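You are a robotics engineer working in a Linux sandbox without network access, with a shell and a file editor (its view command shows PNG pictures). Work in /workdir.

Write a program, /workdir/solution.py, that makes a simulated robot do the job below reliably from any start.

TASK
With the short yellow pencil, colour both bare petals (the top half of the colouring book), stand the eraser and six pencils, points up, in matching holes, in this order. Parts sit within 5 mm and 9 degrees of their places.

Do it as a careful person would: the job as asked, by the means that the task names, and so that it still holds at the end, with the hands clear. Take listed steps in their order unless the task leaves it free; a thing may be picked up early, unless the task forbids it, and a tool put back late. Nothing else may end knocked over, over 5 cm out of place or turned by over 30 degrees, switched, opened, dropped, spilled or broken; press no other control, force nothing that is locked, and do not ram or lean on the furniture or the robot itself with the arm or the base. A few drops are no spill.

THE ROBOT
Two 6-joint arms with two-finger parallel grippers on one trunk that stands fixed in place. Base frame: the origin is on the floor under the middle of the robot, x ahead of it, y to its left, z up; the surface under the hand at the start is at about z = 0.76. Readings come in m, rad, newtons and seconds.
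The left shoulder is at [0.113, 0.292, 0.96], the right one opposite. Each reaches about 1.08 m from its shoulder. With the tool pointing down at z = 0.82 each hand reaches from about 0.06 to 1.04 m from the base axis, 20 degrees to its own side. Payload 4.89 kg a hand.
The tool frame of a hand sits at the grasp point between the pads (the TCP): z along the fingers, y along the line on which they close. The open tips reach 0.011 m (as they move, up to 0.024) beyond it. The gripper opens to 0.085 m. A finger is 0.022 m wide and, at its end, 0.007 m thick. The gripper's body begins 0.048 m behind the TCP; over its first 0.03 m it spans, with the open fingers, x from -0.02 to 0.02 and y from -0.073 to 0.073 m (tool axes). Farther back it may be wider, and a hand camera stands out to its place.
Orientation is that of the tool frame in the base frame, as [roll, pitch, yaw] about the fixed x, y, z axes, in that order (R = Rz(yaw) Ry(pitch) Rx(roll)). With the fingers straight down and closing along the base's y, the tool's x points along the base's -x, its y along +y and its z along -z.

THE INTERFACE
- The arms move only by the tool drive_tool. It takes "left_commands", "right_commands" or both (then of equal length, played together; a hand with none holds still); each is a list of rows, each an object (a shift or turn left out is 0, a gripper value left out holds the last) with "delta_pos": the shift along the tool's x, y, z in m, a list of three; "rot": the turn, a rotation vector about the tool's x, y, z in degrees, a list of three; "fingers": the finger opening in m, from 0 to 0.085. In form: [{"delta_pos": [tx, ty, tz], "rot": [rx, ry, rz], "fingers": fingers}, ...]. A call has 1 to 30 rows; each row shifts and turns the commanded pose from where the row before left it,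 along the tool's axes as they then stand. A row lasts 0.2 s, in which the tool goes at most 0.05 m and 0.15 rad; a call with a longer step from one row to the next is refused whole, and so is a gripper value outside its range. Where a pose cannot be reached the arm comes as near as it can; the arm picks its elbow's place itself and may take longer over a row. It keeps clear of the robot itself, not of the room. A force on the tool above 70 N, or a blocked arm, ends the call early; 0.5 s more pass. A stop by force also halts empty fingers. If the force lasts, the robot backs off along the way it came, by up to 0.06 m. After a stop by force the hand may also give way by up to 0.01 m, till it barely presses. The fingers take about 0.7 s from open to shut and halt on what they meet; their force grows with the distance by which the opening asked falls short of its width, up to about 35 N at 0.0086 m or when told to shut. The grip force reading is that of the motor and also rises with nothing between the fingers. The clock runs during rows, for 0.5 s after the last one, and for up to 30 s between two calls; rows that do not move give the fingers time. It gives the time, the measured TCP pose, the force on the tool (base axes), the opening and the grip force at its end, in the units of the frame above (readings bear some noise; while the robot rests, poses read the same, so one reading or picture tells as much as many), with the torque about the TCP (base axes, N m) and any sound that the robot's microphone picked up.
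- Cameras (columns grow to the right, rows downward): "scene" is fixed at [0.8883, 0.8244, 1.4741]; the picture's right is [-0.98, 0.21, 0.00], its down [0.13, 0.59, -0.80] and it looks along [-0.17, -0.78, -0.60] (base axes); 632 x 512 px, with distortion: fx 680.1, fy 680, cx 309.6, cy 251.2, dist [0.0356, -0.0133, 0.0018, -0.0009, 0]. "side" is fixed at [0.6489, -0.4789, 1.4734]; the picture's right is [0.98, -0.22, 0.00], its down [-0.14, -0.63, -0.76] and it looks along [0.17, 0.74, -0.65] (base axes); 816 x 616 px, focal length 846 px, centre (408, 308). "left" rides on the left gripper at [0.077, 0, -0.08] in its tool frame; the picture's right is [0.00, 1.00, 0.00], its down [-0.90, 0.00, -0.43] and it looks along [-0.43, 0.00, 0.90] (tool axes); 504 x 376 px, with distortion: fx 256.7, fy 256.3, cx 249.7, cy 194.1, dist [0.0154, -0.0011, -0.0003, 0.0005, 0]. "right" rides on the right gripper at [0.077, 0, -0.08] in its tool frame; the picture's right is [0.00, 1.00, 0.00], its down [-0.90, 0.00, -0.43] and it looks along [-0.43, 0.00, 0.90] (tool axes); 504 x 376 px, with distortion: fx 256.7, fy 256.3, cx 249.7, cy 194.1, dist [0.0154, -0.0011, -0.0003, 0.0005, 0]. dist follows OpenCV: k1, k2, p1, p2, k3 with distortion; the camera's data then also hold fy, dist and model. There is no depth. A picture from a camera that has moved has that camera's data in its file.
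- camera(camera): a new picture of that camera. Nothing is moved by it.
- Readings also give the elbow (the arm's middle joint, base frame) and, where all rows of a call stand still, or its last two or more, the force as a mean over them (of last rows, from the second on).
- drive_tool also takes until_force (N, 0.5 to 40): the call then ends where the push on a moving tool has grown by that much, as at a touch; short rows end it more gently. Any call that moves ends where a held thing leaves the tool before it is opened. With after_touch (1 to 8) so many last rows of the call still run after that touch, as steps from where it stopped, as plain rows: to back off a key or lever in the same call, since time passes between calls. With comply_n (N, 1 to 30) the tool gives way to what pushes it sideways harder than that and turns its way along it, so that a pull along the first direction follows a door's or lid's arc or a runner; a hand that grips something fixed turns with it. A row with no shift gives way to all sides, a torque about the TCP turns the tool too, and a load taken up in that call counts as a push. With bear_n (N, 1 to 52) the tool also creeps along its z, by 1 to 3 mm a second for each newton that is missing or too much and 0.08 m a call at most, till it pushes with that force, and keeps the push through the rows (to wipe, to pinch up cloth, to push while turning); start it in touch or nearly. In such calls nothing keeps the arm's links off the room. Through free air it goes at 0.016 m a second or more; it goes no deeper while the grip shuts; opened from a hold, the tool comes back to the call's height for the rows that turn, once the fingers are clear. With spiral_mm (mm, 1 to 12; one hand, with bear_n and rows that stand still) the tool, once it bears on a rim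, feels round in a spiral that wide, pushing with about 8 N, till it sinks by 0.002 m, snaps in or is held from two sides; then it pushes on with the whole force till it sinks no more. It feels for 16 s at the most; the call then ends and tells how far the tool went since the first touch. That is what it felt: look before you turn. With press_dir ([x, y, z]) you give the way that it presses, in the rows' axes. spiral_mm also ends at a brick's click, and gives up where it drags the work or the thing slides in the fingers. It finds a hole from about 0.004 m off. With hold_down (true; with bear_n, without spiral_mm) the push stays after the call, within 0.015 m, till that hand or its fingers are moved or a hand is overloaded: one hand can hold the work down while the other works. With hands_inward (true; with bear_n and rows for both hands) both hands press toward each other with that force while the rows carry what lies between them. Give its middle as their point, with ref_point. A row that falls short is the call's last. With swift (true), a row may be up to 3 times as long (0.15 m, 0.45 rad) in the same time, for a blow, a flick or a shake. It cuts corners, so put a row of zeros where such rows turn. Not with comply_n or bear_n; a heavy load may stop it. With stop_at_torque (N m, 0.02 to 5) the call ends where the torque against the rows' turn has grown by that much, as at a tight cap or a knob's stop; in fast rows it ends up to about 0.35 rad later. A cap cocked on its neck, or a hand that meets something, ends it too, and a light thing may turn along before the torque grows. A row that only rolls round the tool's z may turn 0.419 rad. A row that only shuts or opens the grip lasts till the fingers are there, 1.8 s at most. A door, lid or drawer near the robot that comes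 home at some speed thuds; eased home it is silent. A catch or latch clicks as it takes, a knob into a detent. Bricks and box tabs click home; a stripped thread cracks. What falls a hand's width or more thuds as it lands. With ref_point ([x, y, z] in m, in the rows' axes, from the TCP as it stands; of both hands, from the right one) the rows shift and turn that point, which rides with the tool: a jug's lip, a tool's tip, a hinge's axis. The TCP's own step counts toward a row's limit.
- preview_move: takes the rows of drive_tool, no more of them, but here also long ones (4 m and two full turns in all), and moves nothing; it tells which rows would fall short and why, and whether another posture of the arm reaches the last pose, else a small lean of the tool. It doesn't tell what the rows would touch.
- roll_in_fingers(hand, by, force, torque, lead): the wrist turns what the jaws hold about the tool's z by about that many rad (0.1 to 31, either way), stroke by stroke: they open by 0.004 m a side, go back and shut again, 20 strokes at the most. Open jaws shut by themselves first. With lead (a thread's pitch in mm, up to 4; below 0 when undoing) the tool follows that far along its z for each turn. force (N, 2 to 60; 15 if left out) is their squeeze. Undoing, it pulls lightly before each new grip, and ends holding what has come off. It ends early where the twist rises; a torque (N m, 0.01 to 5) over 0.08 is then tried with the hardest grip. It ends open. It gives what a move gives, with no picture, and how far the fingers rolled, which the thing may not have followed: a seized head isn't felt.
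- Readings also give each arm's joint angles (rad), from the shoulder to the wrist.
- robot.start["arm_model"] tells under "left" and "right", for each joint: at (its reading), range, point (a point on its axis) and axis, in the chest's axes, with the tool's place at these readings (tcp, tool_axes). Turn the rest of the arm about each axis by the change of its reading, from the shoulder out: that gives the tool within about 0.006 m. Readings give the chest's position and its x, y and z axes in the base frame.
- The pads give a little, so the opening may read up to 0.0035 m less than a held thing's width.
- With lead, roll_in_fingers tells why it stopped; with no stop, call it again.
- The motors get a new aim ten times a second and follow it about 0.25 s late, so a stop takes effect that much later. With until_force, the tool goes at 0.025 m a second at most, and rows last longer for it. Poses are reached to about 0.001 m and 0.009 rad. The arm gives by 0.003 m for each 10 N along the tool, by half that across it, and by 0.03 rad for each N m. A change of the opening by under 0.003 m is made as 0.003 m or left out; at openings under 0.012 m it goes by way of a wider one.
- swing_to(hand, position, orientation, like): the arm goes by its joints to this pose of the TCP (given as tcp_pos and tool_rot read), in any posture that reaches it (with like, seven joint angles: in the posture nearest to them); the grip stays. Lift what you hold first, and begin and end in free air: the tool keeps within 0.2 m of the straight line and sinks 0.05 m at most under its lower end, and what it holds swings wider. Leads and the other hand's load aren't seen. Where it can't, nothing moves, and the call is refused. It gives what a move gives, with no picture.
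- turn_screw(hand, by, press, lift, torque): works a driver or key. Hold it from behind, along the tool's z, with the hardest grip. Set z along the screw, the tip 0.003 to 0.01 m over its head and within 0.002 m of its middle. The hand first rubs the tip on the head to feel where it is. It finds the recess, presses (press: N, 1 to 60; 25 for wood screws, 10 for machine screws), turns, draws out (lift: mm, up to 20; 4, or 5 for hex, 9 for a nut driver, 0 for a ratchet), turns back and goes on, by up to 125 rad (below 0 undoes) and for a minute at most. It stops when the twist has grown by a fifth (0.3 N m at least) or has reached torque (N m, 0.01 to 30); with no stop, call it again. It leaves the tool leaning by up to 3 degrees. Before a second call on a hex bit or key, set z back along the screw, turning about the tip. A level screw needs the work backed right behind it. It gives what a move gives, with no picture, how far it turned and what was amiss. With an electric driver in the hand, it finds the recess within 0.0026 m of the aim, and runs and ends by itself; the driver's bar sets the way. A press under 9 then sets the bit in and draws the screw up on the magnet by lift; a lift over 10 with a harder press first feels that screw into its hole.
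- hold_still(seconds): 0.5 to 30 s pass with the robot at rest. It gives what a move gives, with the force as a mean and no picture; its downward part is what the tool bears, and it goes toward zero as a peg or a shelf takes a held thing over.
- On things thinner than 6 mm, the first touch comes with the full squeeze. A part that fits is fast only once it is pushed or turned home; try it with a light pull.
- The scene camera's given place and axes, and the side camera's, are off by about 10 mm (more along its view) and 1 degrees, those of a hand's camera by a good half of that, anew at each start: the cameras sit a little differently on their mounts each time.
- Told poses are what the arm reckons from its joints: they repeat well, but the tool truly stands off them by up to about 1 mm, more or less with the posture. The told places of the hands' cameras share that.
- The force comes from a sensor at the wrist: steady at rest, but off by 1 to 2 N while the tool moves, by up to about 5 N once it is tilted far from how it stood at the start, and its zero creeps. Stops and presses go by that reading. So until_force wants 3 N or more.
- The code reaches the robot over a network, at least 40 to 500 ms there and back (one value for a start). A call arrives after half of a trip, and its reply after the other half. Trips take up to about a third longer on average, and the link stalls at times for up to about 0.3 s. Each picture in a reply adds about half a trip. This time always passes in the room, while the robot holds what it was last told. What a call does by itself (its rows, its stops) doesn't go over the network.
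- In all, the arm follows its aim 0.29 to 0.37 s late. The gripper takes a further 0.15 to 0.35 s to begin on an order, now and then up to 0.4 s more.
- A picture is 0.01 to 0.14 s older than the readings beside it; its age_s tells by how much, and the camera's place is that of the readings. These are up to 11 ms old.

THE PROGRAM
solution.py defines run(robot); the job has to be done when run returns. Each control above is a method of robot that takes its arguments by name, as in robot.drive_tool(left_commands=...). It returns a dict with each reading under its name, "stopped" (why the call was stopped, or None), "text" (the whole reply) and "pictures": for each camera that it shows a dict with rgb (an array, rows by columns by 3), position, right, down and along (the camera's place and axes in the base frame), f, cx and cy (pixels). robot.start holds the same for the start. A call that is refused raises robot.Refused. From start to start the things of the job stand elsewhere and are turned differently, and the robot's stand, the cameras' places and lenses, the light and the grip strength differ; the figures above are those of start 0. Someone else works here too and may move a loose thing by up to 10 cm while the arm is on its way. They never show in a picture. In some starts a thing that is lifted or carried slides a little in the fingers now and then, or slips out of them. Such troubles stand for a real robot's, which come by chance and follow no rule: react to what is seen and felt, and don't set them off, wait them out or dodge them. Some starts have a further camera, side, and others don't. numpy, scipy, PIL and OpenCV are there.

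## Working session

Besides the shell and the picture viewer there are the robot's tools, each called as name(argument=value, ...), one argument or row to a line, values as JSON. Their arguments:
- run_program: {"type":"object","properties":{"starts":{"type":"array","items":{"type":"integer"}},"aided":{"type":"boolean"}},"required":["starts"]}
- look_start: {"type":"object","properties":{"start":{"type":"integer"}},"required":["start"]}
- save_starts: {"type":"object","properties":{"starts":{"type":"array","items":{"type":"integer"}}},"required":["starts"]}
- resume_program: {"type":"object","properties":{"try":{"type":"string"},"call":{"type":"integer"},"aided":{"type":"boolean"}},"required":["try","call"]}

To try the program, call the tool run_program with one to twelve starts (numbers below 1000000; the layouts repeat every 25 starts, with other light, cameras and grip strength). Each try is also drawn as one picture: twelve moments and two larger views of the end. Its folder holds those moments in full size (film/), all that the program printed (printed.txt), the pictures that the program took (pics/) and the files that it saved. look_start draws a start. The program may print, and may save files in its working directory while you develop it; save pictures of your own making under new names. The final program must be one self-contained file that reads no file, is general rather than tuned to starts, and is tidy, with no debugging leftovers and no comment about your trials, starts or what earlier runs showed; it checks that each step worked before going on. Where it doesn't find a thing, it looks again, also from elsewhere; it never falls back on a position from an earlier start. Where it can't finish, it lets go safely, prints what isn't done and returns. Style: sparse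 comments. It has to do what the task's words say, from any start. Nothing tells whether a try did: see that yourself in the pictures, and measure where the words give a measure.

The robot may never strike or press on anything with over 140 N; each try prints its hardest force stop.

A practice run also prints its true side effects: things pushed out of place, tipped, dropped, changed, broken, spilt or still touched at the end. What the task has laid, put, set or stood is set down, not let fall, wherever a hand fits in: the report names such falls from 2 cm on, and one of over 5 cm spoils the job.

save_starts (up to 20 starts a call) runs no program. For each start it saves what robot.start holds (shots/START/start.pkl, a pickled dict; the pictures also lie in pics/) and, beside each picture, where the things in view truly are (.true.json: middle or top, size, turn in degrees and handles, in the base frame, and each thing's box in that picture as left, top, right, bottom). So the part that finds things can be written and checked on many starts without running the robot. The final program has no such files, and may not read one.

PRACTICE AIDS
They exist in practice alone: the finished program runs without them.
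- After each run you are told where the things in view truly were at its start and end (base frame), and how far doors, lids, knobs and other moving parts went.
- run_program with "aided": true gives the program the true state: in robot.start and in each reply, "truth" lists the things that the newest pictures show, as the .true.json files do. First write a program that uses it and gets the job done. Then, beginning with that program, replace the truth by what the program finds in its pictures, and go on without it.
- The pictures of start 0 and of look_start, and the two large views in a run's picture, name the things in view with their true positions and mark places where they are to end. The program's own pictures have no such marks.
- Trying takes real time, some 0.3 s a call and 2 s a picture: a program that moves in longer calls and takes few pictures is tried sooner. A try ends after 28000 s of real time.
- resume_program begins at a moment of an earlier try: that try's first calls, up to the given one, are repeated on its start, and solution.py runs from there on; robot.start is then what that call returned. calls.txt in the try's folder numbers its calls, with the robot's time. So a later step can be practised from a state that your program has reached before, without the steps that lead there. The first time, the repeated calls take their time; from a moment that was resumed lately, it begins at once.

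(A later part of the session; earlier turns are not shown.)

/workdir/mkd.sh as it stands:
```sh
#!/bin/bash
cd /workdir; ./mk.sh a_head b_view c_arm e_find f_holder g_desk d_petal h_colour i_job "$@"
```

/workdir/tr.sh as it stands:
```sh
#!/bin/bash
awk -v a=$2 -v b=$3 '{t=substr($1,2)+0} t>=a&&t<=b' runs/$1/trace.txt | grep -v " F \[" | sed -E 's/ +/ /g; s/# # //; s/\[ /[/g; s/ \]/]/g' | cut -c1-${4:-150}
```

```bash
cd /workdir; cat src/d_petal.py src/h_colour.py src/g_desk.py src/z_debug.py src/z_resume.py; cat mk.sh
```

```text
# ---------------------------------------------------------------- the drawing

def yellowness(colours):
    """How much blue is missing, whatever the brightness."""
    level = np.log(np.maximum(colours, 0) + 6)
    return np.minimum(level[..., 0], level[..., 1] + 0.05) - level[..., 2]


def outlined_fields(colours, seen, step):
    """Label the fields between the printed lines."""
    grey = blur(colours[..., :2].mean(-1), 0.0002 / step)
    ink = 1 - grey / np.maximum(cv2.morphologyEx(grey, cv2.MORPH_CLOSE, disc(0.0017 / step)), 1)
    strong = np.percentile(ink[seen], 97)
    cores = cv2.erode(((ink < 0.3 * strong) & seen).astype(np.uint8), disc(0.0004 / step))
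    labels, _ = ndimage.label(cores)
    distance, nearest = ndimage.distance_transform_edt(labels == 0, return_indices=True)
    return labels[tuple(nearest)] * (distance < 0.002 / step), labels


def bare_petals(colours, seen, step):
    """Masks of the uncoloured fields that belong to the yellow flower head."""
    fields, cores = outlined_fields(colours, seen, step)
    index = np.arange(1, fields.max() + 1)
    tint = np.array(ndimage.median(yellowness(colours), cores, index))
    area = np.bincount(fields.ravel())[1:] * step ** 2
    petal_sized = (area > 12e-6) & (area < 200e-6)
    if petal_sized.sum() < 6:
        return []
    yellow = np.median(np.sort(tint[petal_sized])[-6:])
    paper = np.percentile(yellowness(colours)[seen], 15)
    coloured = petal_sized & (tint > paper + 0.55 * (yellow - paper))
    head = np.isin(fields, index[coloured])
    found = []
    for label in index[petal_sized & ~coloured]:
        field = fields == label
        border = cv2.dilate(field.astype(np.uint8), disc(0.0008 / step)).astype(bool) & ~field
        room = depth_inside(cores == label).max() * step
        if room > 0.0012 and head[border].mean() > 0.15 and seen[border].all():
            found.append((room, field))
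    return [field for _, field in sorted(found, key=lambda entry: -entry[0])[:2]]


def mark_evidence(trail, before, after, chart, reach):
    """Log odds for each shift, in cells, between the point's reckoned trail and the marks that it made."""
    line = np.ones(chart.shape, np.uint8)
    cv2.polylines(line, [np.int32(np.round(trail))[:, ::-1]], False, 0)
    chance = (0.02 + 0.85 * ramp(depth_inside(line) * chart.step, 0.0011, 0.0003))[reach:-reach, reach:-reach]
    white = cv2.erode(np.uint8(before < 0.25), disc(1))
    marked = ramp(after, 0.25, 0.55)
    return sum(cv2.matchTemplate(np.float32(white * share), np.float32(np.log(odds)), cv2.TM_CCORR)
               for share, odds in ((marked, chance / 0.02), (1 - marked, (1 - chance) / 0.98))) / 20


class Colouring:
    """Fills the bare petals with the pencil in a hand, and checks the marks between the strokes."""

    LEAN, LOOK_LEAN = np.radians(42), np.radians(20)
    PRESS, MARGIN, REACH = 2.0, 0.0007, 35
    SHIFTS = Chart(np.zeros(3), (0.014, 0.014), 0.0002).points

    def __init__(self, arm, flower):
        self.arm, self.middle = arm, flower
        self.chart = Chart(flower, (0.07, 0.07), 0.0002)
        self.yaw = arm.outward(flower) - np.radians(15)
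        self.petals = self.outlines = self.paper = self.tip = self.odds = None
        self.leeway = 0.0016

    def pose(self, point, lean=LEAN):
        axes = attitude(self.yaw, lean)
        return point - axes @ self.tip, axes

    def look(self):
        """How far each cell of the chart is yellow, from 0 to 1."""
        above = self.middle + UP * 0.022
        self.arm.move(self.pose(above), self.pose(above, self.LOOK_LEAN))
        view = self.arm.look()
        colours, seen = view.sample(self.chart.points)
        if self.petals is None:
            petals = bare_petals(colours, seen, self.chart.step)
            if len(petals) < 2:
                raise Trouble("the bare petals are not in sight")
            self.petals, self.outlines = petals, self.ink(colours)
            self.paper = np.median(yellowness(colours)[depth_inside(petals[0]) > 5])
            self.middle = self.chart.points[petals[0] | petals[1]].mean(0)
        else:
            self.follow_page(colours)
            colours, seen = view.sample(self.chart.points)
        return ramp(blur(yellowness(colours), 1), self.paper + 0.1, self.paper + 0.6)

    @staticmethod
    def ink(colours):
        level = np.log(colours[..., 0] + 10)
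        return blur(level, 1.5) - blur(level, 6)

    def follow_page(self, colours):
        """Shift the chart along with the printed lines."""
        rim = 70
        score = cv2.matchTemplate(self.ink(colours), self.outlines[rim:-rim, rim:-rim], cv2.TM_CCOEFF_NORMED)
        if score.max() < 0.4:
            raise Trouble("the flower is not where it was")
        shift = self.chart.place(np.subtract(np.unravel_index(score.argmax(), score.shape), rim)) - self.chart.origin
        self.chart.shift(shift)
        self.middle = self.middle + shift

    def set_down(self, point):
        """Bring the point onto the page by touch; gives the force reading without a load."""
        arm = self.arm
        arm.move(self.pose(point + UP * 0.009))
        arm.send([{}] * 2)
        rest = arm.force()[2]
        if not arm.lower(0.018, force=3, step=0.0008):
            raise Trouble("the point did not meet the page")
        error = point[2] - arm.carried(self.tip)[2]
        if abs(error) > self.leeway:
            self.leeway += 0.0004
            raise Trouble("the pencil has shifted in the fingers")
        self.tip = self.tip + arm.axes.T @ UP * error
        return rest

    def draw(self, targets):
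        """Rub the point over the targets under a light push, always on to the nearest; gives its trail."""
        arm = self.arm
        rest = self.set_down(targets[np.linalg.norm(targets - targets.mean(0), axis=1).argmin()])
        trail, lag, depth = [arm.carried(self.tip)], 0.0, 0.0004
        while len(targets):
            nearest = np.linalg.norm(targets - trail[-1], axis=1).argmin()
            aim, targets = targets[nearest] + 0.5 * lag, np.delete(targets, nearest, 0)
            arm.move(self.pose(aim - UP * depth), step=0.0013)
            trail.append(arm.carried(self.tip))
            lag = (aim - trail[-1]) * [1, 1, 0]
            depth += np.clip(0.0001 * (self.PRESS + rest - arm.force()[2]), -0.0004, 0.0002)
        arm.shift(UP * 0.009)
        return np.array(trail)

    def correct_tip(self, trail, before, after):
        """Weigh the new marks in with what is known about where the point really is."""
        evidence = mark_evidence(trail, before, after, self.chart, self.REACH)
        odds = (blur(self.odds, 0.7) + 1e-7) * np.exp(evidence - evidence.max())
        best = np.subtract(np.unravel_index(blur(odds, 1).argmax(), odds.shape), self.REACH)
        self.odds = np.roll(odds / odds.sum(), -best, (0, 1))
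        self.tip = self.tip + attitude(self.yaw, self.LEAN).T @ (best * self.chart.step @ self.chart.axes)

    def doubt(self):
        return np.sqrt(np.sum(self.odds * np.sum(self.SHIFTS ** 2, -1)))

    def gaps(self, petal, painted):
        """The cells of a petal that are still white, and their share of it."""
        inner = depth_inside(petal) * self.chart.step > self.MARGIN
        bare = inner & (painted < 0.5)
        return bare, bare.sum() / inner.sum()

    def plan(self, petal, bare):
        """Targets in the white part of a petal; the less sure the aim, the further from the outline."""
        depth = depth_inside(petal) * self.chart.step
        margin = min(self.MARGIN + max(self.doubt() - 0.0004, 0), depth[bare].max() - 0.0007)
        free, targets = np.uint8(bare & (depth > margin)), []
        while free.any():
            cell = np.unravel_index(np.where(free, depth, 1).argmin(), depth.shape)
            cv2.circle(free, (int(cell[1]), int(cell[0])), 3, 0, -1)
            targets.append(cell)
        return self.chart.place(targets)

    def fill(self, tip):
        self.tip, self.odds = tip, np.exp(-np.linalg.norm(self.SHIFTS, axis=-1) / 0.0007)
        self.odds /= self.odds.sum()
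        self.arm.travel(*self.pose(self.middle + UP * 0.04))
        painted = self.look()
        for stroke in range(12):
            petal = max(self.petals, key=lambda petal: self.gaps(petal, painted)[1])
            bare, share = self.gaps(petal, painted)
            if share < 0.015 + 0.005 * stroke:
                break
            trail = self.chart.cell(self.draw(self.plan(petal, bare)))
            before, painted = painted, self.look()
            self.correct_tip(trail, before, painted)
        if max(self.gaps(petal, painted)[1] for petal in self.petals) > 0.1:
            raise Trouble("the petals still show white")


# ---------------------------------------------------------------- the desk

def largest_patch(mask):
    labels, count = ndimage.label(mask)
    return labels == 1 + np.bincount(labels.ravel())[1:].argmax() if count else mask


def cover_patch(colours, seen, step):
    """Mask of the book's magenta cover; empty where too little of it shows."""
    patch = np.uint8((blur(likeness(colours, "cover"), 0.002 / step) > 0.4) & seen)
    patch = largest_patch(cv2.morphologyEx(patch, cv2.MORPH_CLOSE, disc(0.006 / step)) > 0)
    return patch & (patch.sum() * step ** 2 > 0.006)


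def agreement(views, points):
    """How well the views agree on sharp details, if these lay at the points."""
    total = energy = count = 0
    for view in views:
        colours, seen = view.sample(points, 0.8)
        level, seen = np.log(colours + 10), cv2.erode(np.uint8(seen), disc(2))
        detail = (level - blur(level, 1.5)) * seen[..., None]
        detail /= np.sqrt(blur((detail ** 2).sum(-1), 2) + 0.02 ** 2)[..., None]
        total, energy, count = total + detail, energy + (detail ** 2).sum(-1), count + np.float32(seen)
    return blur(((total ** 2).sum(-1) - energy) / np.maximum(count * (count - 1), 12), 1.5)


def within(points, place, yaw, length, width):
    """Which points lie in an oblong."""
    offsets = points - place
    return (abs(offsets @ heading(yaw)) < length / 2) & (abs(offsets @ heading(yaw + np.pi / 2)) < width / 2)


class Desk:
    """A rough map of heights and bare stretches, with the places of the loose things."""

    SIZE = (0.72, 0.9)

    def __init__(self, views, middle, page):
        self.chart = chart = Chart([*middle[:2], TABLE], self.SIZE, 0.002)
        self.page, self.lying = page, {}
        levels = np.arange(0, 0.1, 0.004)
        scores = np.array([agreement(views, chart.points + UP * level) for level in levels])
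        sure = cv2.morphologyEx(np.uint8(scores.max(0) > 0.25), cv2.MORPH_OPEN, disc(1))
        self.relief = ndimage.median_filter(np.float32(levels[scores.argmax(0)] * sure), 3)
        raised = cv2.morphologyEx(np.uint8(self.relief > 0.014), cv2.MORPH_CLOSE, disc(6))
        self.lids = cv2.dilate(cv2.morphologyEx(raised, cv2.MORPH_OPEN, disc(12)), disc(1))

        colours, count = mosaic(views, chart)
        _, saturation, value = hue_saturation_value(blur(colours, 1))
        clutter = (scores[:5].max(0) > 0.15) | (saturation > 0.2) | (value < 50) | (count < 2)
        self.clutter = cv2.morphologyEx(np.uint8(clutter), cv2.MORPH_OPEN, disc(1)) > 0

        cover = cv2.morphologyEx(np.uint8(cover_patch(colours, count > 0, chart.step)), cv2.MORPH_OPEN, disc(2))
        if not cover.any():
            raise Trouble("the book is not in sight")
        corners = cv2.boxPoints(cv2.minAreaRect(cv2.findNonZero(cover)))
        self.book = cv2.fillConvexPoly(np.zeros(chart.shape, np.uint8), np.int32(np.round(corners)), 1)

    def floor(self, place):
        """The height of what a thing at this place lies on."""
        return TABLE + (self.page - TABLE) * float(self.chart.read(self.book, place)[0])

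    def covered(self, points, apart_from=None, margin=0.0):
        """The heights of the loose things over the points."""
        heights = np.zeros(points.shape[:-1], np.float32)
        for kind, thing in self.lying.items():
            if kind is not apart_from:
                under = within(points, thing.place, thing.yaw, kind.length + 2 * margin, kind.width + 2 * margin)
                heights[under] = thing.place[2] + kind.thickness / 2 - TABLE
        return heights

    def spot(self, kind, colours, seen, chart, least=0.35):
        """Find a loose thing, passing over the other things and the pictures on lids; True if it is there."""
        free = (self.chart.read(self.lids, chart.points) == 0) & (self.covered(chart.points, kind, 0.002) == 0)
        thing = find(kind, colours, seen & free, chart)
        if thing.score < least:
            return False
        place = np.r_[thing.place[:2], self.floor(thing.place) + kind.thickness / 2]
        self.lying[kind] = thing._replace(place=place)
        self.relief[(self.covered(self.chart.points, None, 0.01) > 0) & (self.relief < 0.017)] = 0
        return True

    def build(self, place, yaw, size, top):
        """Enter a block in the map of heights."""
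        under = within(self.chart.points, place, yaw, *size)
        self.relief[under] = np.maximum(self.relief[under], top - TABLE)

    def shun(self, place):
        """Keep a place where something went wrong from counting as bare."""
        self.clutter |= within(self.chart.points, place, 0.0, 0.05, 0.05)

    def obstacles(self, apart_from):
        """Maps of the heights that a hand must clear, each widened further."""
        heights = np.max([self.relief * (self.relief > 0.01), self.book * np.float32(self.page - TABLE),
                          self.covered(self.chart.points, apart_from)], 0)
        return [cv2.dilate(heights, disc(radius)) for radius in (0, 1, 2, 4, 8)]

    def crowding(self, obstacles, points):
        """How deep the points reach into the obstacles or near them."""
        depths = [(self.chart.read(heights, points) + TABLE - np.maximum(points[:, 2], TABLE)).max()
                  for heights in obstacles]
        return float(np.clip(np.array(depths) / 0.006, 0, 1) @ [4, 3, 2, 1, 0.5])

    def bare_spots(self, near, apart_from=None):
        """Places with bare desk round them, the roomy and near ones first."""
        taken = self.clutter | (self.covered(self.chart.points, apart_from, 0.005) > 0)
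        room = depth_inside(~taken)[::8, ::8].ravel() * self.chart.step
        places = self.chart.points[::8, ::8].reshape(-1, 3)
        merit = np.minimum(room, 0.09) - 0.1 * np.linalg.norm(places - near, axis=1)
        return [places[k] for k in np.argsort(-merit) if room[k] > 0.05]


import pickle, sys, functools
np.set_printoptions(precision=4,suppress=True,linewidth=170)
class Log:
    n=0
    def append(s,e): s.n+=1; pickle.dump(e,open('log.pkl','ab'))
    def __len__(s): return s.n
LOG=Log(); TXT=[]; CTX=[]; JOB=[None]; LAST={}
def note(*a):
    t=max(x.reading['time'] for x in JOB[0].arms)
    TXT.append('t%.0f '%t+'  '*len(CTX)+' '.join(str(x) for x in a)); open('trace.txt','a').write(TXT[-1]+'\n')
_print=print
def print(*a):
    note('PRINT',*a); _print(TXT[-1][:150])
def nm(a):
    if isinstance(a,Kind): return a.tint
    if isinstance(a,Arm): return a.hand
    if isinstance(a,(float,np.floating)): return '%.4f'%a
    if isinstance(a,Grasp): return 'G(%.3f,%.0f,%.0f)'%(a.offset,np.degrees(a.spin),np.degrees(a.tilt))
    if isinstance(a,np.ndarray): return str(a) if a.size<7 else '#'
    if isinstance(a,tuple): return '('+','.join(nm(x) for x in a)+')'
    if isinstance(a,(bool,np.bool_,int,str)) or a is None: return str(a)
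    return '.'
def trace(cls,name,ctx=False,extra=None):
    f=cls[name] if isinstance(cls,dict) else getattr(cls,name)
    @functools.wraps(f)
    def g(*a,**k):
        if ctx: note('>',name,*[nm(x) for x in a[1:]]); CTX.append(name+' '+' '.join(nm(x) for x in a[1:] if isinstance(x,Kind)))
        try: r=f(*a,**k)
        finally:
            if ctx: CTX.pop()
        if not ctx: note(name,*[nm(x) for x in a if nm(x)!='.'],'->',nm(r),extra(*a) if extra else '')
        return r
    if isinstance(cls,dict): cls[name]=g
    else: setattr(cls,name,g)
def st(a,*_): return 'at %s F%s w%.4f'%(a.pose()[0],a.force(),a.width())+(' butt %s'%a.carried(a.load.butt) if a.load else '')+(' PROBE %s'%np.round(1000*(a.carried(a.load.butt)-JOB[0].holder.mouth(a.load.kind)),1) if a.load and CTX and CTX[-1].startswith('insert') else '')
for n in 'nudge survey pick lay upend insert hold_book colour find_holder_again take_stock review measure_holder'.split(): trace(Job,n,True)
for n in 'best_grasp find_flower find_book choose_stage'.split(): trace(Job,n)
for n in ('feel','grip'): trace(Arm,n,extra=st)
trace(Desk,'spot',extra=lambda d,k,*_:nm(tuple(d.lying[k])) if k in d.lying else '')
trace(globals(),'silhouette'); trace(globals(),'measure_mount',extra=lambda v,m:(len(v),v[0].mount.error))
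trace(Colouring,'draw',True); trace(Holder,'track',extra=lambda h,v:(h.pose,round(h.refine([v]),2),np.diag(h.ring_colours([v])).round(1))); trace(Colouring,'correct_tip',extra=lambda c,t,*_:(c.tip,round(c.doubt()*1000,2),len(t),LOG.append(('trail',t)))[:3])
_cl=Colouring.look
def cl(self):
    r=_cl(self); note('gaps',[round(float(self.gaps(p,r)[1]),3) for p in self.petals],self.tip); LOG.append(('painted',np.uint8(r*255),self.petals,self.chart.origin.copy())); return r
Colouring.look=cl
_send=Arm.send
def send(self,rows,**o):
    try: return _send(self,rows,**o)
    finally:
        s=self.reading['stopped']
        if s and ("on the row's line" not in s or int(s.split('row ')[1].split()[0])>len(rows)): note('STOP',len(rows),s[:70],st(self))
        if 'spiral_mm' in o: note([l for l in self.reading['text'].split('\n') if 'first touch' in l])
        if CTX and CTX[-1].startswith('draw'): note('F',self.force(),'z %.4f w %.4f'%(self.pose()[0][2],self.width()))
        if 'sound' in self.reading['text']: note([l for l in self.reading['text'].split('\n') if 'sound' in l])
Arm.send=send
def look(self):
    q=self.robot.camera(camera=self.hand); p=q['pictures'][self.hand]
    LOG.append(('view',self.hand,'/'.join(CTX),p,self.width(),q.get('truth'),self.load and tuple([self.load.kind.tint,*self.load[1:]]),self.reading['time']))
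    names=[c.split()[-1].replace('sleeve','eraser') for c in CTX if len(c.split())>1]
    for t in q.get('truth') or []:
        if names and names[-1] in t['name'] and (t['name'].endswith('pencil') or 'eraser' in t['name']): note('TRUE',t['centre'],'yaw',t['yaw'],'tilt',t['tilt'],t['foot_top_z'],'view',len(LOG)-1)
    return View(p,self.mount,self.width())
Arm.look=look
def run(robot):
    job=JOB[0]=Job(robot)
    try: job.run()
    finally:
        d=job.desk
        pickle.dump(dict(start=robot.start,mounts={a.hand:(a.mount.error,a.mount.gain) for a in job.arms},desk=d and dict(origin=d.chart.origin,relief=d.relief,lids=d.lids,clutter=d.clutter,book=d.book)),open('end.pkl','wb'))
def run(robot):
    st = pickle.load(open('/workdir/runs/023_start56/end.pkl','rb'))['start']
    class R:
        start = st; Refused = robot.Refused; drive_tool = staticmethod(robot.drive_tool); camera = staticmethod(robot.camera)
    job = JOB[0] = Job(R)
    for a in job.arms: a.reading = robot.start; a.place, a.axes = a.pose()
    job.coloured = True
    job.clear_hands(); job.survey(); pass
    def truth(kind):
        v=job.left.look_at(job.last_seen[kind],0.27,job.left.outward(job.last_seen[kind]))
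        for t in robot.camera(camera='left')['truth']:
            if kind.name in t['name']: return t['centre'],t['yaw'],t['tilt']
    for kind in [ERASER]+PENCILS[:1]+PENCILS[4:5]+[ERASER]:
        job.locate(kind); job.use(job.left); a=truth(kind); ok=job.succeeds(job.nudge,kind); job.clear_hands(); job.use(job.left)
        _print(kind.name,ok,job.failed[-1][2],a,truth(kind))
#!/bin/bash
cd /workdir/src; cat $(for n in "$@"; do echo $n.py; done) > ../solution.py; python -m py_compile ../solution.py
```

```bash
cd /workdir; cat src/e_find.py src/f_holder.py; ./tr.sh 028_start56 405 420 200
```

```text
# ---------------------------------------------------------------- pencils and eraser

Kind = namedtuple("Kind", "name tint length width thickness head")
Sighting = namedtuple("Sighting", "place yaw score", defaults=[1.0])

ERASER = Kind("eraser", "sleeve", 0.062, 0.023, 0.012, 0.02)
PENCILS = [Kind(tint + " pencil", tint, 0.076 if tint == "orange" else 0.088, 0.008, 0.007, 0.016)
           for tint in ("orange", "grey", "blue", "green", "red", "yellow")]
YELLOW = PENCILS[-1]

# hue and its spread in degrees, and the saturations between which the tint begins to count
TINTS = {"orange": (22, 7, 0.25, 0.55), "blue": (221, 14, 0.15, 0.45), "green": (127, 25, 0.08, 0.35),
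         "red": (0, 9, 0.2, 0.5), "yellow": (46, 8, 0.2, 0.55), "sleeve": (212, 12, 0.1, 0.3),
         "wood": (28, 14, 0.07, 0.25), "cover": (337, 10, 0.25, 0.45)}


def ramp(values, low, high):
    return np.clip((values - low) / (high - low), 0, 1)


def hue_saturation_value(colours):
    return cv2.split(cv2.cvtColor(np.float32(colours), cv2.COLOR_RGB2HSV))


def likeness(colours, tint):
    hue, saturation, _ = hue_saturation_value(colours)
    middle, spread, low, high = TINTS[tint]
    return np.exp(-0.5 * (((hue - middle + 180) % 360 - 180) / spread) ** 2) * ramp(saturation, low, high)


def evidence(kind, colours, step):
    """How much each cell looks like the thing's body, and like its head: the point or the white end."""
    _, saturation, value = hue_saturation_value(colours)
    value, pale = np.log(blur(value, 0.0007 / step) + 5), ramp(saturation, 0.25, 0.1)
    if kind.tint == "grey":
        dark = cv2.morphologyEx(value, cv2.MORPH_BLACKHAT, disc(0.011 / step))
        body = ramp(dark, 0.02, 0.25) * pale
    else:
        body = likeness(colours, kind.tint)
    if kind is ERASER:
        head = ramp(cv2.morphologyEx(value, cv2.MORPH_TOPHAT, disc(0.018 / step)), 0.02, 0.2) * pale
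    else:
        head = likeness(colours, "wood") * ramp(saturation, 0.65, 0.45)
    return np.float32(body), np.float32(head)


def outline_score(kind, body, head, step, poses, pitch):
    """How well the thing's outline fits at each pose: row, column, angle."""
    row, col, cos, sin = np.float32([*poses[:, :2].T, np.cos(poses[:, 2]), np.sin(poses[:, 2])])[..., None]

    def mean(image, along, across):
        spans = [np.linspace(*ends, 2 + int(abs(ends[1] - ends[0]) / pitch)) / step for ends in (along, across)]
        a, b = np.float32(np.meshgrid(*spans)).reshape(2, 1, -1)
        return cv2.remap(image, col + a * sin + b * cos, row + a * cos - b * sin, cv2.INTER_LINEAR).mean(1)

    def contrast(image, along, half, gap):
        flanks = [mean(image, along, (side * (half + gap), side * (half + gap + 0.003))) for side in (1, -1)]
        return mean(image, along, (-half, half)) - np.maximum(*flanks)

    butt, neck, half = -kind.length / 2, kind.length / 2 - kind.head, kind.width / 2 - 0.001
    across, gap = (-half, half), 0.003
    shaft = contrast(body, (butt + 0.001, neck - 0.001), half, gap)
    ends = [mean(body, (end, end + way * 0.005), across) - mean(body, (end, end - way * 0.005), across)
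            for end, way in ((butt, 1), (neck, -1))]
    fit = np.maximum(shaft + 0.25 * sum(ends), 0)
    if kind is ERASER:
        point = contrast(head, (neck + 0.003, -butt - 0.002), half - 0.002, gap + 0.002)
        return fit ** 2 * (0.3 + 0.6 * np.maximum(point, 0))
    point = contrast(head, (neck + 0.001, -butt - 0.006), 0.0018, 0.003)
    return fit * (0.15 + np.maximum(point, 0))


def find(kind, colours, seen, chart):
    """The likeliest pose of a lying thing on a chart."""
    step = chart.step
    body, head = [image * seen for image in evidence(kind, colours, step)]
    smooth = blur(body, 0.2 * kind.width / step)
    ridge = cv2.morphologyEx(smooth, cv2.MORPH_TOPHAT, disc(kind.width / step))
    stride = max(int(round(0.25 * kind.width / step)), 1)
    cells = np.argwhere(ridge[::stride, ::stride] > 0.2) * stride
    if len(cells) == 0:
        return Sighting(chart.origin, 0.0, 0.0)
    angles = np.radians(np.arange(0, 360, 6))
    poses = np.c_[np.repeat(cells, len(angles), 0), np.tile(angles, len(cells))]
    soft = [blur(image, 0.001 / step) for image in (body, head)]
    scores = np.concatenate([outline_score(kind, *soft, step, poses[k:k + 30000], 0.006)
                             for k in range(0, len(poses), 30000)])

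    def refine(pose, reach):
        grid = np.stack(np.meshgrid(*[np.linspace(-1, 1, 9)] * 3), -1).reshape(-1, 3)
        for scale in (1, 0.4, 0.15):
            along, across, spin = (grid * scale * [reach / step, 0.003 / step, 0.08]).T
            cos, sin = np.cos(pose[2]), np.sin(pose[2])
            near = pose + np.c_[along * cos - across * sin, along * sin + across * cos, spin]
            fit = outline_score(kind, body, head, step, near, 0.0012)
            pose = near[fit.argmax()]
        return float(fit.max()), pose

    first = refine(poses[scores.argmax()], 0.004)
    back = first[1] + [*(-kind.head / step * np.array([np.cos(first[1][2]), np.sin(first[1][2])])), np.pi]
    score, pose = max(first, refine(back, 0.016), key=lambda entry: entry[0])
    return Sighting(chart.place(pose[:2]), wrap(pose[2] + bearing(chart.axes[0])), score)


def silhouette(view, kind, foot, axis, depth=0.007):
    """How sharply a thing stands out along a line, and how far along the line it seems to begin."""
    sight = unit(foot - view.pose()[0])
    across = unit(np.cross(axis, sight))
    front = foot + unit(np.cross(axis, across) * -np.sign(np.cross(axis, across) @ sight)) * depth / 2
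    along, sideways = np.arange(-0.024, 0.036, 0.0004), np.arange(-60, 61) * 0.0004
    colours, _ = view.sample(front + along[:, None, None] * axis + sideways[:, None] * across, 0.6)
    level = cv2.blur(np.log(colours + 10), (7, 3))
    reach = int((kind.width / 2 + 0.0035) / 0.0004)
    columns = 60 + np.arange(-12, 13)
    steps = [level[:, columns] - level[:, columns + way * reach] for way in (1, -1)]
    contrast = np.minimum(*[np.linalg.norm(step, axis=-1) for step in steps]) * (np.sum(steps[0] * steps[1], -1) > 0)
    shaft = np.median(contrast[along > 0.014], 0)
    profile = contrast[:, shaft > 0.8 * shaft.max() - 1e-9].mean(1)
    excess = np.minimum(profile, shaft.max()) - 0.45 * np.median(profile[along > 0.014])
    return float(shaft.max()), float(along[np.cumsum(excess).argmin()])


def mosaic(views, chart):
    """The median of what the views show on a chart, and how many of them see each cell."""
    stack, unseen = np.empty((*chart.shape, 3, len(views)), np.uint16), 60000
    for k, view in enumerate(views):
        colours, seen = view.sample(chart.points)
        stack[..., k] = np.where(seen[..., None], 16 * colours, unseen)
    count = (stack[..., 0, :] < unseen).sum(-1)
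    stack.sort(-1)
    middle = [np.take_along_axis(stack, np.maximum(k, 0)[..., None, None], -1)[..., 0] / np.float32(32)
              for k in ((count - 1) // 2, count // 2)]
    return np.where(count[..., None] > 0, sum(middle), np.float32(150)), count


# ---------------------------------------------------------------- the holder

def likeliest_hole(touches):
    """Where to feel next, after touches that stopped short; they stop deeper on the bevel round the hole."""
    if not touches:
        return np.zeros(3)
    offsets, touches = Chart(np.zeros(3), (0.01, 0.01), 0.0002).points, np.array(touches)
    apart = np.linalg.norm(offsets[..., None, :2] - touches[:, :2], axis=-1)
    tops = [touches[:, 2] + np.clip(bevel - 1.3 * apart, 0, 0.0013) for bevel in (0, 0.0014, 0.002)]
    misfit = len(touches) * np.var(tops, -1) / 0.0008 ** 2
    odds = np.exp(misfit.min() - misfit).sum(0) * np.exp(-np.linalg.norm(offsets, axis=-1) / 0.0008)
    odds *= np.prod(1 - 0.9 * np.exp(-(apart / 0.0005) ** 4), -1)
    return offsets[np.unravel_index(blur(odds, 1.5).argmax(), odds.shape)]


class Holder:
    """A block with a slot and six ringed holes in a row; its pose is x, y, z and the row's direction."""

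    HEIGHT, SIZE, DEPTH = 0.0385, (0.15, 0.048), 0.028
    STATIONS = np.r_[-0.0597, -0.0367 + 0.02 * np.arange(6)]
    RING, SLOT = 0.0079, (0.0072, 0.01225)

    def __init__(self):
        self.pose = self.order = None
        self.lost = True

    def locate(self, views, middle, size):
        """Find the rough pose by the row of dark spots."""
        chart = Chart([*middle[:2], TABLE + self.HEIGHT], size, 0.0015)
        colours, _ = mosaic(views, chart)
        shade = blur(np.log(colours.min(-1) + 10), 0.001 / chart.step)
        spots = blur(shade, 0.009 / chart.step) - blur(shade, 0.004 / chart.step)
        cells = np.argwhere((spots == cv2.dilate(spots, disc(0.006 / chart.step))) & (spots > 0.06))
        best = least = 0.12
        for angle in np.radians(np.arange(0, 360, 2)) if len(cells) else []:
            points, normals = self.rim([*(-self.STATIONS[3] * heading(angle)), angle])
            inner, outer = [chart.read(shade, chart.place(cells)[:, None] + points + normals * offset)
                            for offset in (-0.002, 0.002)]
            scores = np.clip(outer - inner, -0.2, 0.25).mean(1)
            if scores.max() > best:
                best = scores.max()
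                self.pose = np.r_[chart.place(cells[scores.argmax()]) - self.STATIONS[3] * heading(angle), angle]
        if best == least:
            raise Trouble("the holder is not in sight")

    def rim(self, pose):
        """Points on the edges of the slot and the rings, and the directions out of them."""
        circle = np.exp(2j * np.pi * np.arange(16) / 16)
        sides = np.repeat([1, -1, 1j, -1j], 5)
        across = np.tile(np.linspace(-0.7, 0.7, 5), 4) * np.where(sides.real, 1j, 1) + sides
        slot = self.STATIONS[0] + across.real * self.SLOT[0] + 1j * across.imag * self.SLOT[1]
        flat = np.r_[slot, (self.STATIONS[1:, None] + self.RING * circle).ravel()], np.r_[sides, np.tile(circle, 6)]
        points, normals = [np.c_[v.real, v.imag, 0 * v.real] @ turn(UP * pose[3]).T for v in flat]
        return points + pose[:3], normals

    def refine(self, views):
        """Fit the pose to the edges in the views; gives the share of the edges that agree."""
        free = np.array([1, 1, len(views) > 1, 1])
        for reach in (0.003, 0.002, 0.0012):
            points, normals = self.rim(self.pose)
            offsets = np.linspace(-reach, reach, 25)
            marks = []
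            for view in views:
                colours, seen = view.sample(points[:, None] + normals[:, None] * offsets[:, None], 0.6)
                profile = colours.min(-1)
                slope = np.gradient(profile, offsets, axis=1) / (profile.max(1, keepdims=True) + 10)
                for k in np.flatnonzero(seen.all(1) & (slope.max(1) > 50) & (slope.argmax(1) % 24 > 0)):
                    edge, eye = points[k] + normals[k] * offsets[slope[k].argmax()], view.pose()[0]
                    marks.append([k, *edge, *((edge - eye) / (edge - eye)[2])])
            if len(marks) < 20:
                return 0.0
            index, edges, rays = np.split(np.array(marks), [1, 4], 1)
            index, start = index[:, 0].astype(int), self.pose

            def misses(change):
                pose = start + change * free
                points, normals = self.rim(pose)
                return np.sum((edges + rays * (pose[2] - start[2]) - points[index]) * normals[index], 1)

            fit = least_squares(misses, np.zeros(4), loss="cauchy", f_scale=0.0003, x_scale=0.001, gtol=1e-14)
            self.pose = start + fit.x * free
        return np.sum(abs(fit.fun) < 0.0005) / (len(points) * len(views))

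    def track(self, view):
        """Bring the pose up to date from one view; False if the holder is no longer near it."""
        before = self.pose
        poses = before + np.insert(lattice([-0.008, -0.008, -0.008], [0.008, 0.008, 0.008], 0.002), 2, 0, 1) * [1, 1, 1, 15]
        points, normals = np.moveaxis([self.rim(pose) for pose in poses], 1, 0)
        inner, outer = [np.log(view.sample(points + normals * side, 1)[0].min(-1) + 10) for side in (-0.002, 0.002)]
        fits = []
        for self.pose in (before, poses[np.clip(outer - inner, -0.2, 0.25).mean(1).argmax()]):
            self.refine([view])
            fits.append((self.refine([view]), self.pose))
        share, self.pose = max(fits, key=lambda fit: fit[0])
        colours = self.ring_colours([view])[range(6), [PENCILS.index(kind) for kind in self.order[1:]]]
        if share < 0.3 or np.median(colours) < 0.15:
            self.pose, self.lost = before, True
        return not self.lost

    def ring_colours(self, views):
        """How much each ring looks like each pencil."""
        points, normals = self.rim(self.pose)
        bands = (points - 0.0015 * normals)[20:].reshape(6, 16, 3)
        colours = np.float32(np.median(np.concatenate([view.sample(bands)[0] for view in views], 1), 1)[:, None])
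        pale = ramp(hue_saturation_value(colours)[1], 0.4, 0.15)
        return np.hstack([pale if kind.tint == "grey" else likeness(colours, kind.tint) for kind in PENCILS])

    def read_order(self, views):
        """The things that belong in the slot and the holes, in the order of the row."""
        fits = self.ring_colours(views)
        holes, kinds = linear_sum_assignment(-fits)
        if np.sort(fits[holes, kinds])[1] < 0.15:
            raise Trouble("the holes' colours are unclear")
        return [ERASER] + [PENCILS[k] for k in kinds]

    def mouth(self, kind):
        return self.pose[:3] + heading(self.pose[3]) * self.STATIONS[self.order.index(kind)]

    def facing(self, askew=0.0):
        """The direction from the robot's side across the row, turned towards the slot by askew."""
        way = np.sign(np.sin(self.pose[3]))
        return wrap(self.pose[3] - way * (np.pi / 2 + askew))
t410 grip right 0 -> 0.0000 at [0.8466 -0.0937 0.8999] F[0.1 -0.7 -0.6] w0.0000
t414 feel right [-0. -0. -0.0835] 3.5000 0.0050 -> False at [0.8471 -0.0937 0.8168] F[0.7 -0.3 -0.2] w0.0000
t418 feel right [-0. -0. -0.03] 3.5000 0.0017 -> True at [0.8469 -0.0937 0.7945] F[1.5 -0.7 1.5] w0.0000
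t418 PRINT nudge: no room at the end of the eraser
```

```bash
cd /workdir; ./mkd.sh z_debug; cat paint.py; cat pseq.py; nproc; free -g
```

```text
from dev import *
import sys
m=load(*ALL); ims=[]
for run in sorted(glob.glob(f'runs/{sys.argv[1]}_*')):
    run=run.split('/')[-1]; job=rebuild(m,run); L=job.log
    ks=[k for k,e in enumerate(L) if e[0]=='painted']
    if not ks: continue
    k=ks[-1]; o=L[k][3]; ch=m.Chart(o+[0.035,0.035,0],(0.07,0.07),0.0002); pet=L[k][2]; mid=ch.points[pet[0]|pet[1]].mean(0)
    c,_=job.view(k-1).sample(m.Chart(mid,(0.04,0.04),0.000125).points); ims.append(c*1.2)
save('a',ims,min(len(ims),4))
from dev import *
import sys
m=load(*ALL); run=sys.argv[1]; job=rebuild(m,run); L=job.log
ks=[k for k,e in enumerate(L) if e[0]=='painted']; sel=[int(a) for a in sys.argv[2:]]; ims=[];ms=[]
for i in sel:
    k=ks[i]; o=L[k][3]; ch=m.Chart(o+[0.035,0.035,0],(0.07,0.07),0.0002); pet=L[k][2]; mid=ch.points[pet[0]|pet[1]].mean(0)
    z=m.Chart(mid,(0.02,0.024),0.0001); c,_=job.view(k-1).sample(z.points); ims.append(c*1.2)
    p=ch.read(L[k][1],z.points); inner=ch.read((m.depth_inside(pet[0])*0.0002>0.0007)|(m.depth_inside(pet[1])*0.0002>0.0007),z.points)>0.5
    im=np.dstack([p]*3); im[inner&(p<128)]=[255,0,0]; ms.append(im)
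save('a',ims+ms,len(ims))
2
               total        used        free      shared  buff/cache   available
Mem:               3           0           3           0           0           3
Swap:              0           0           0
```

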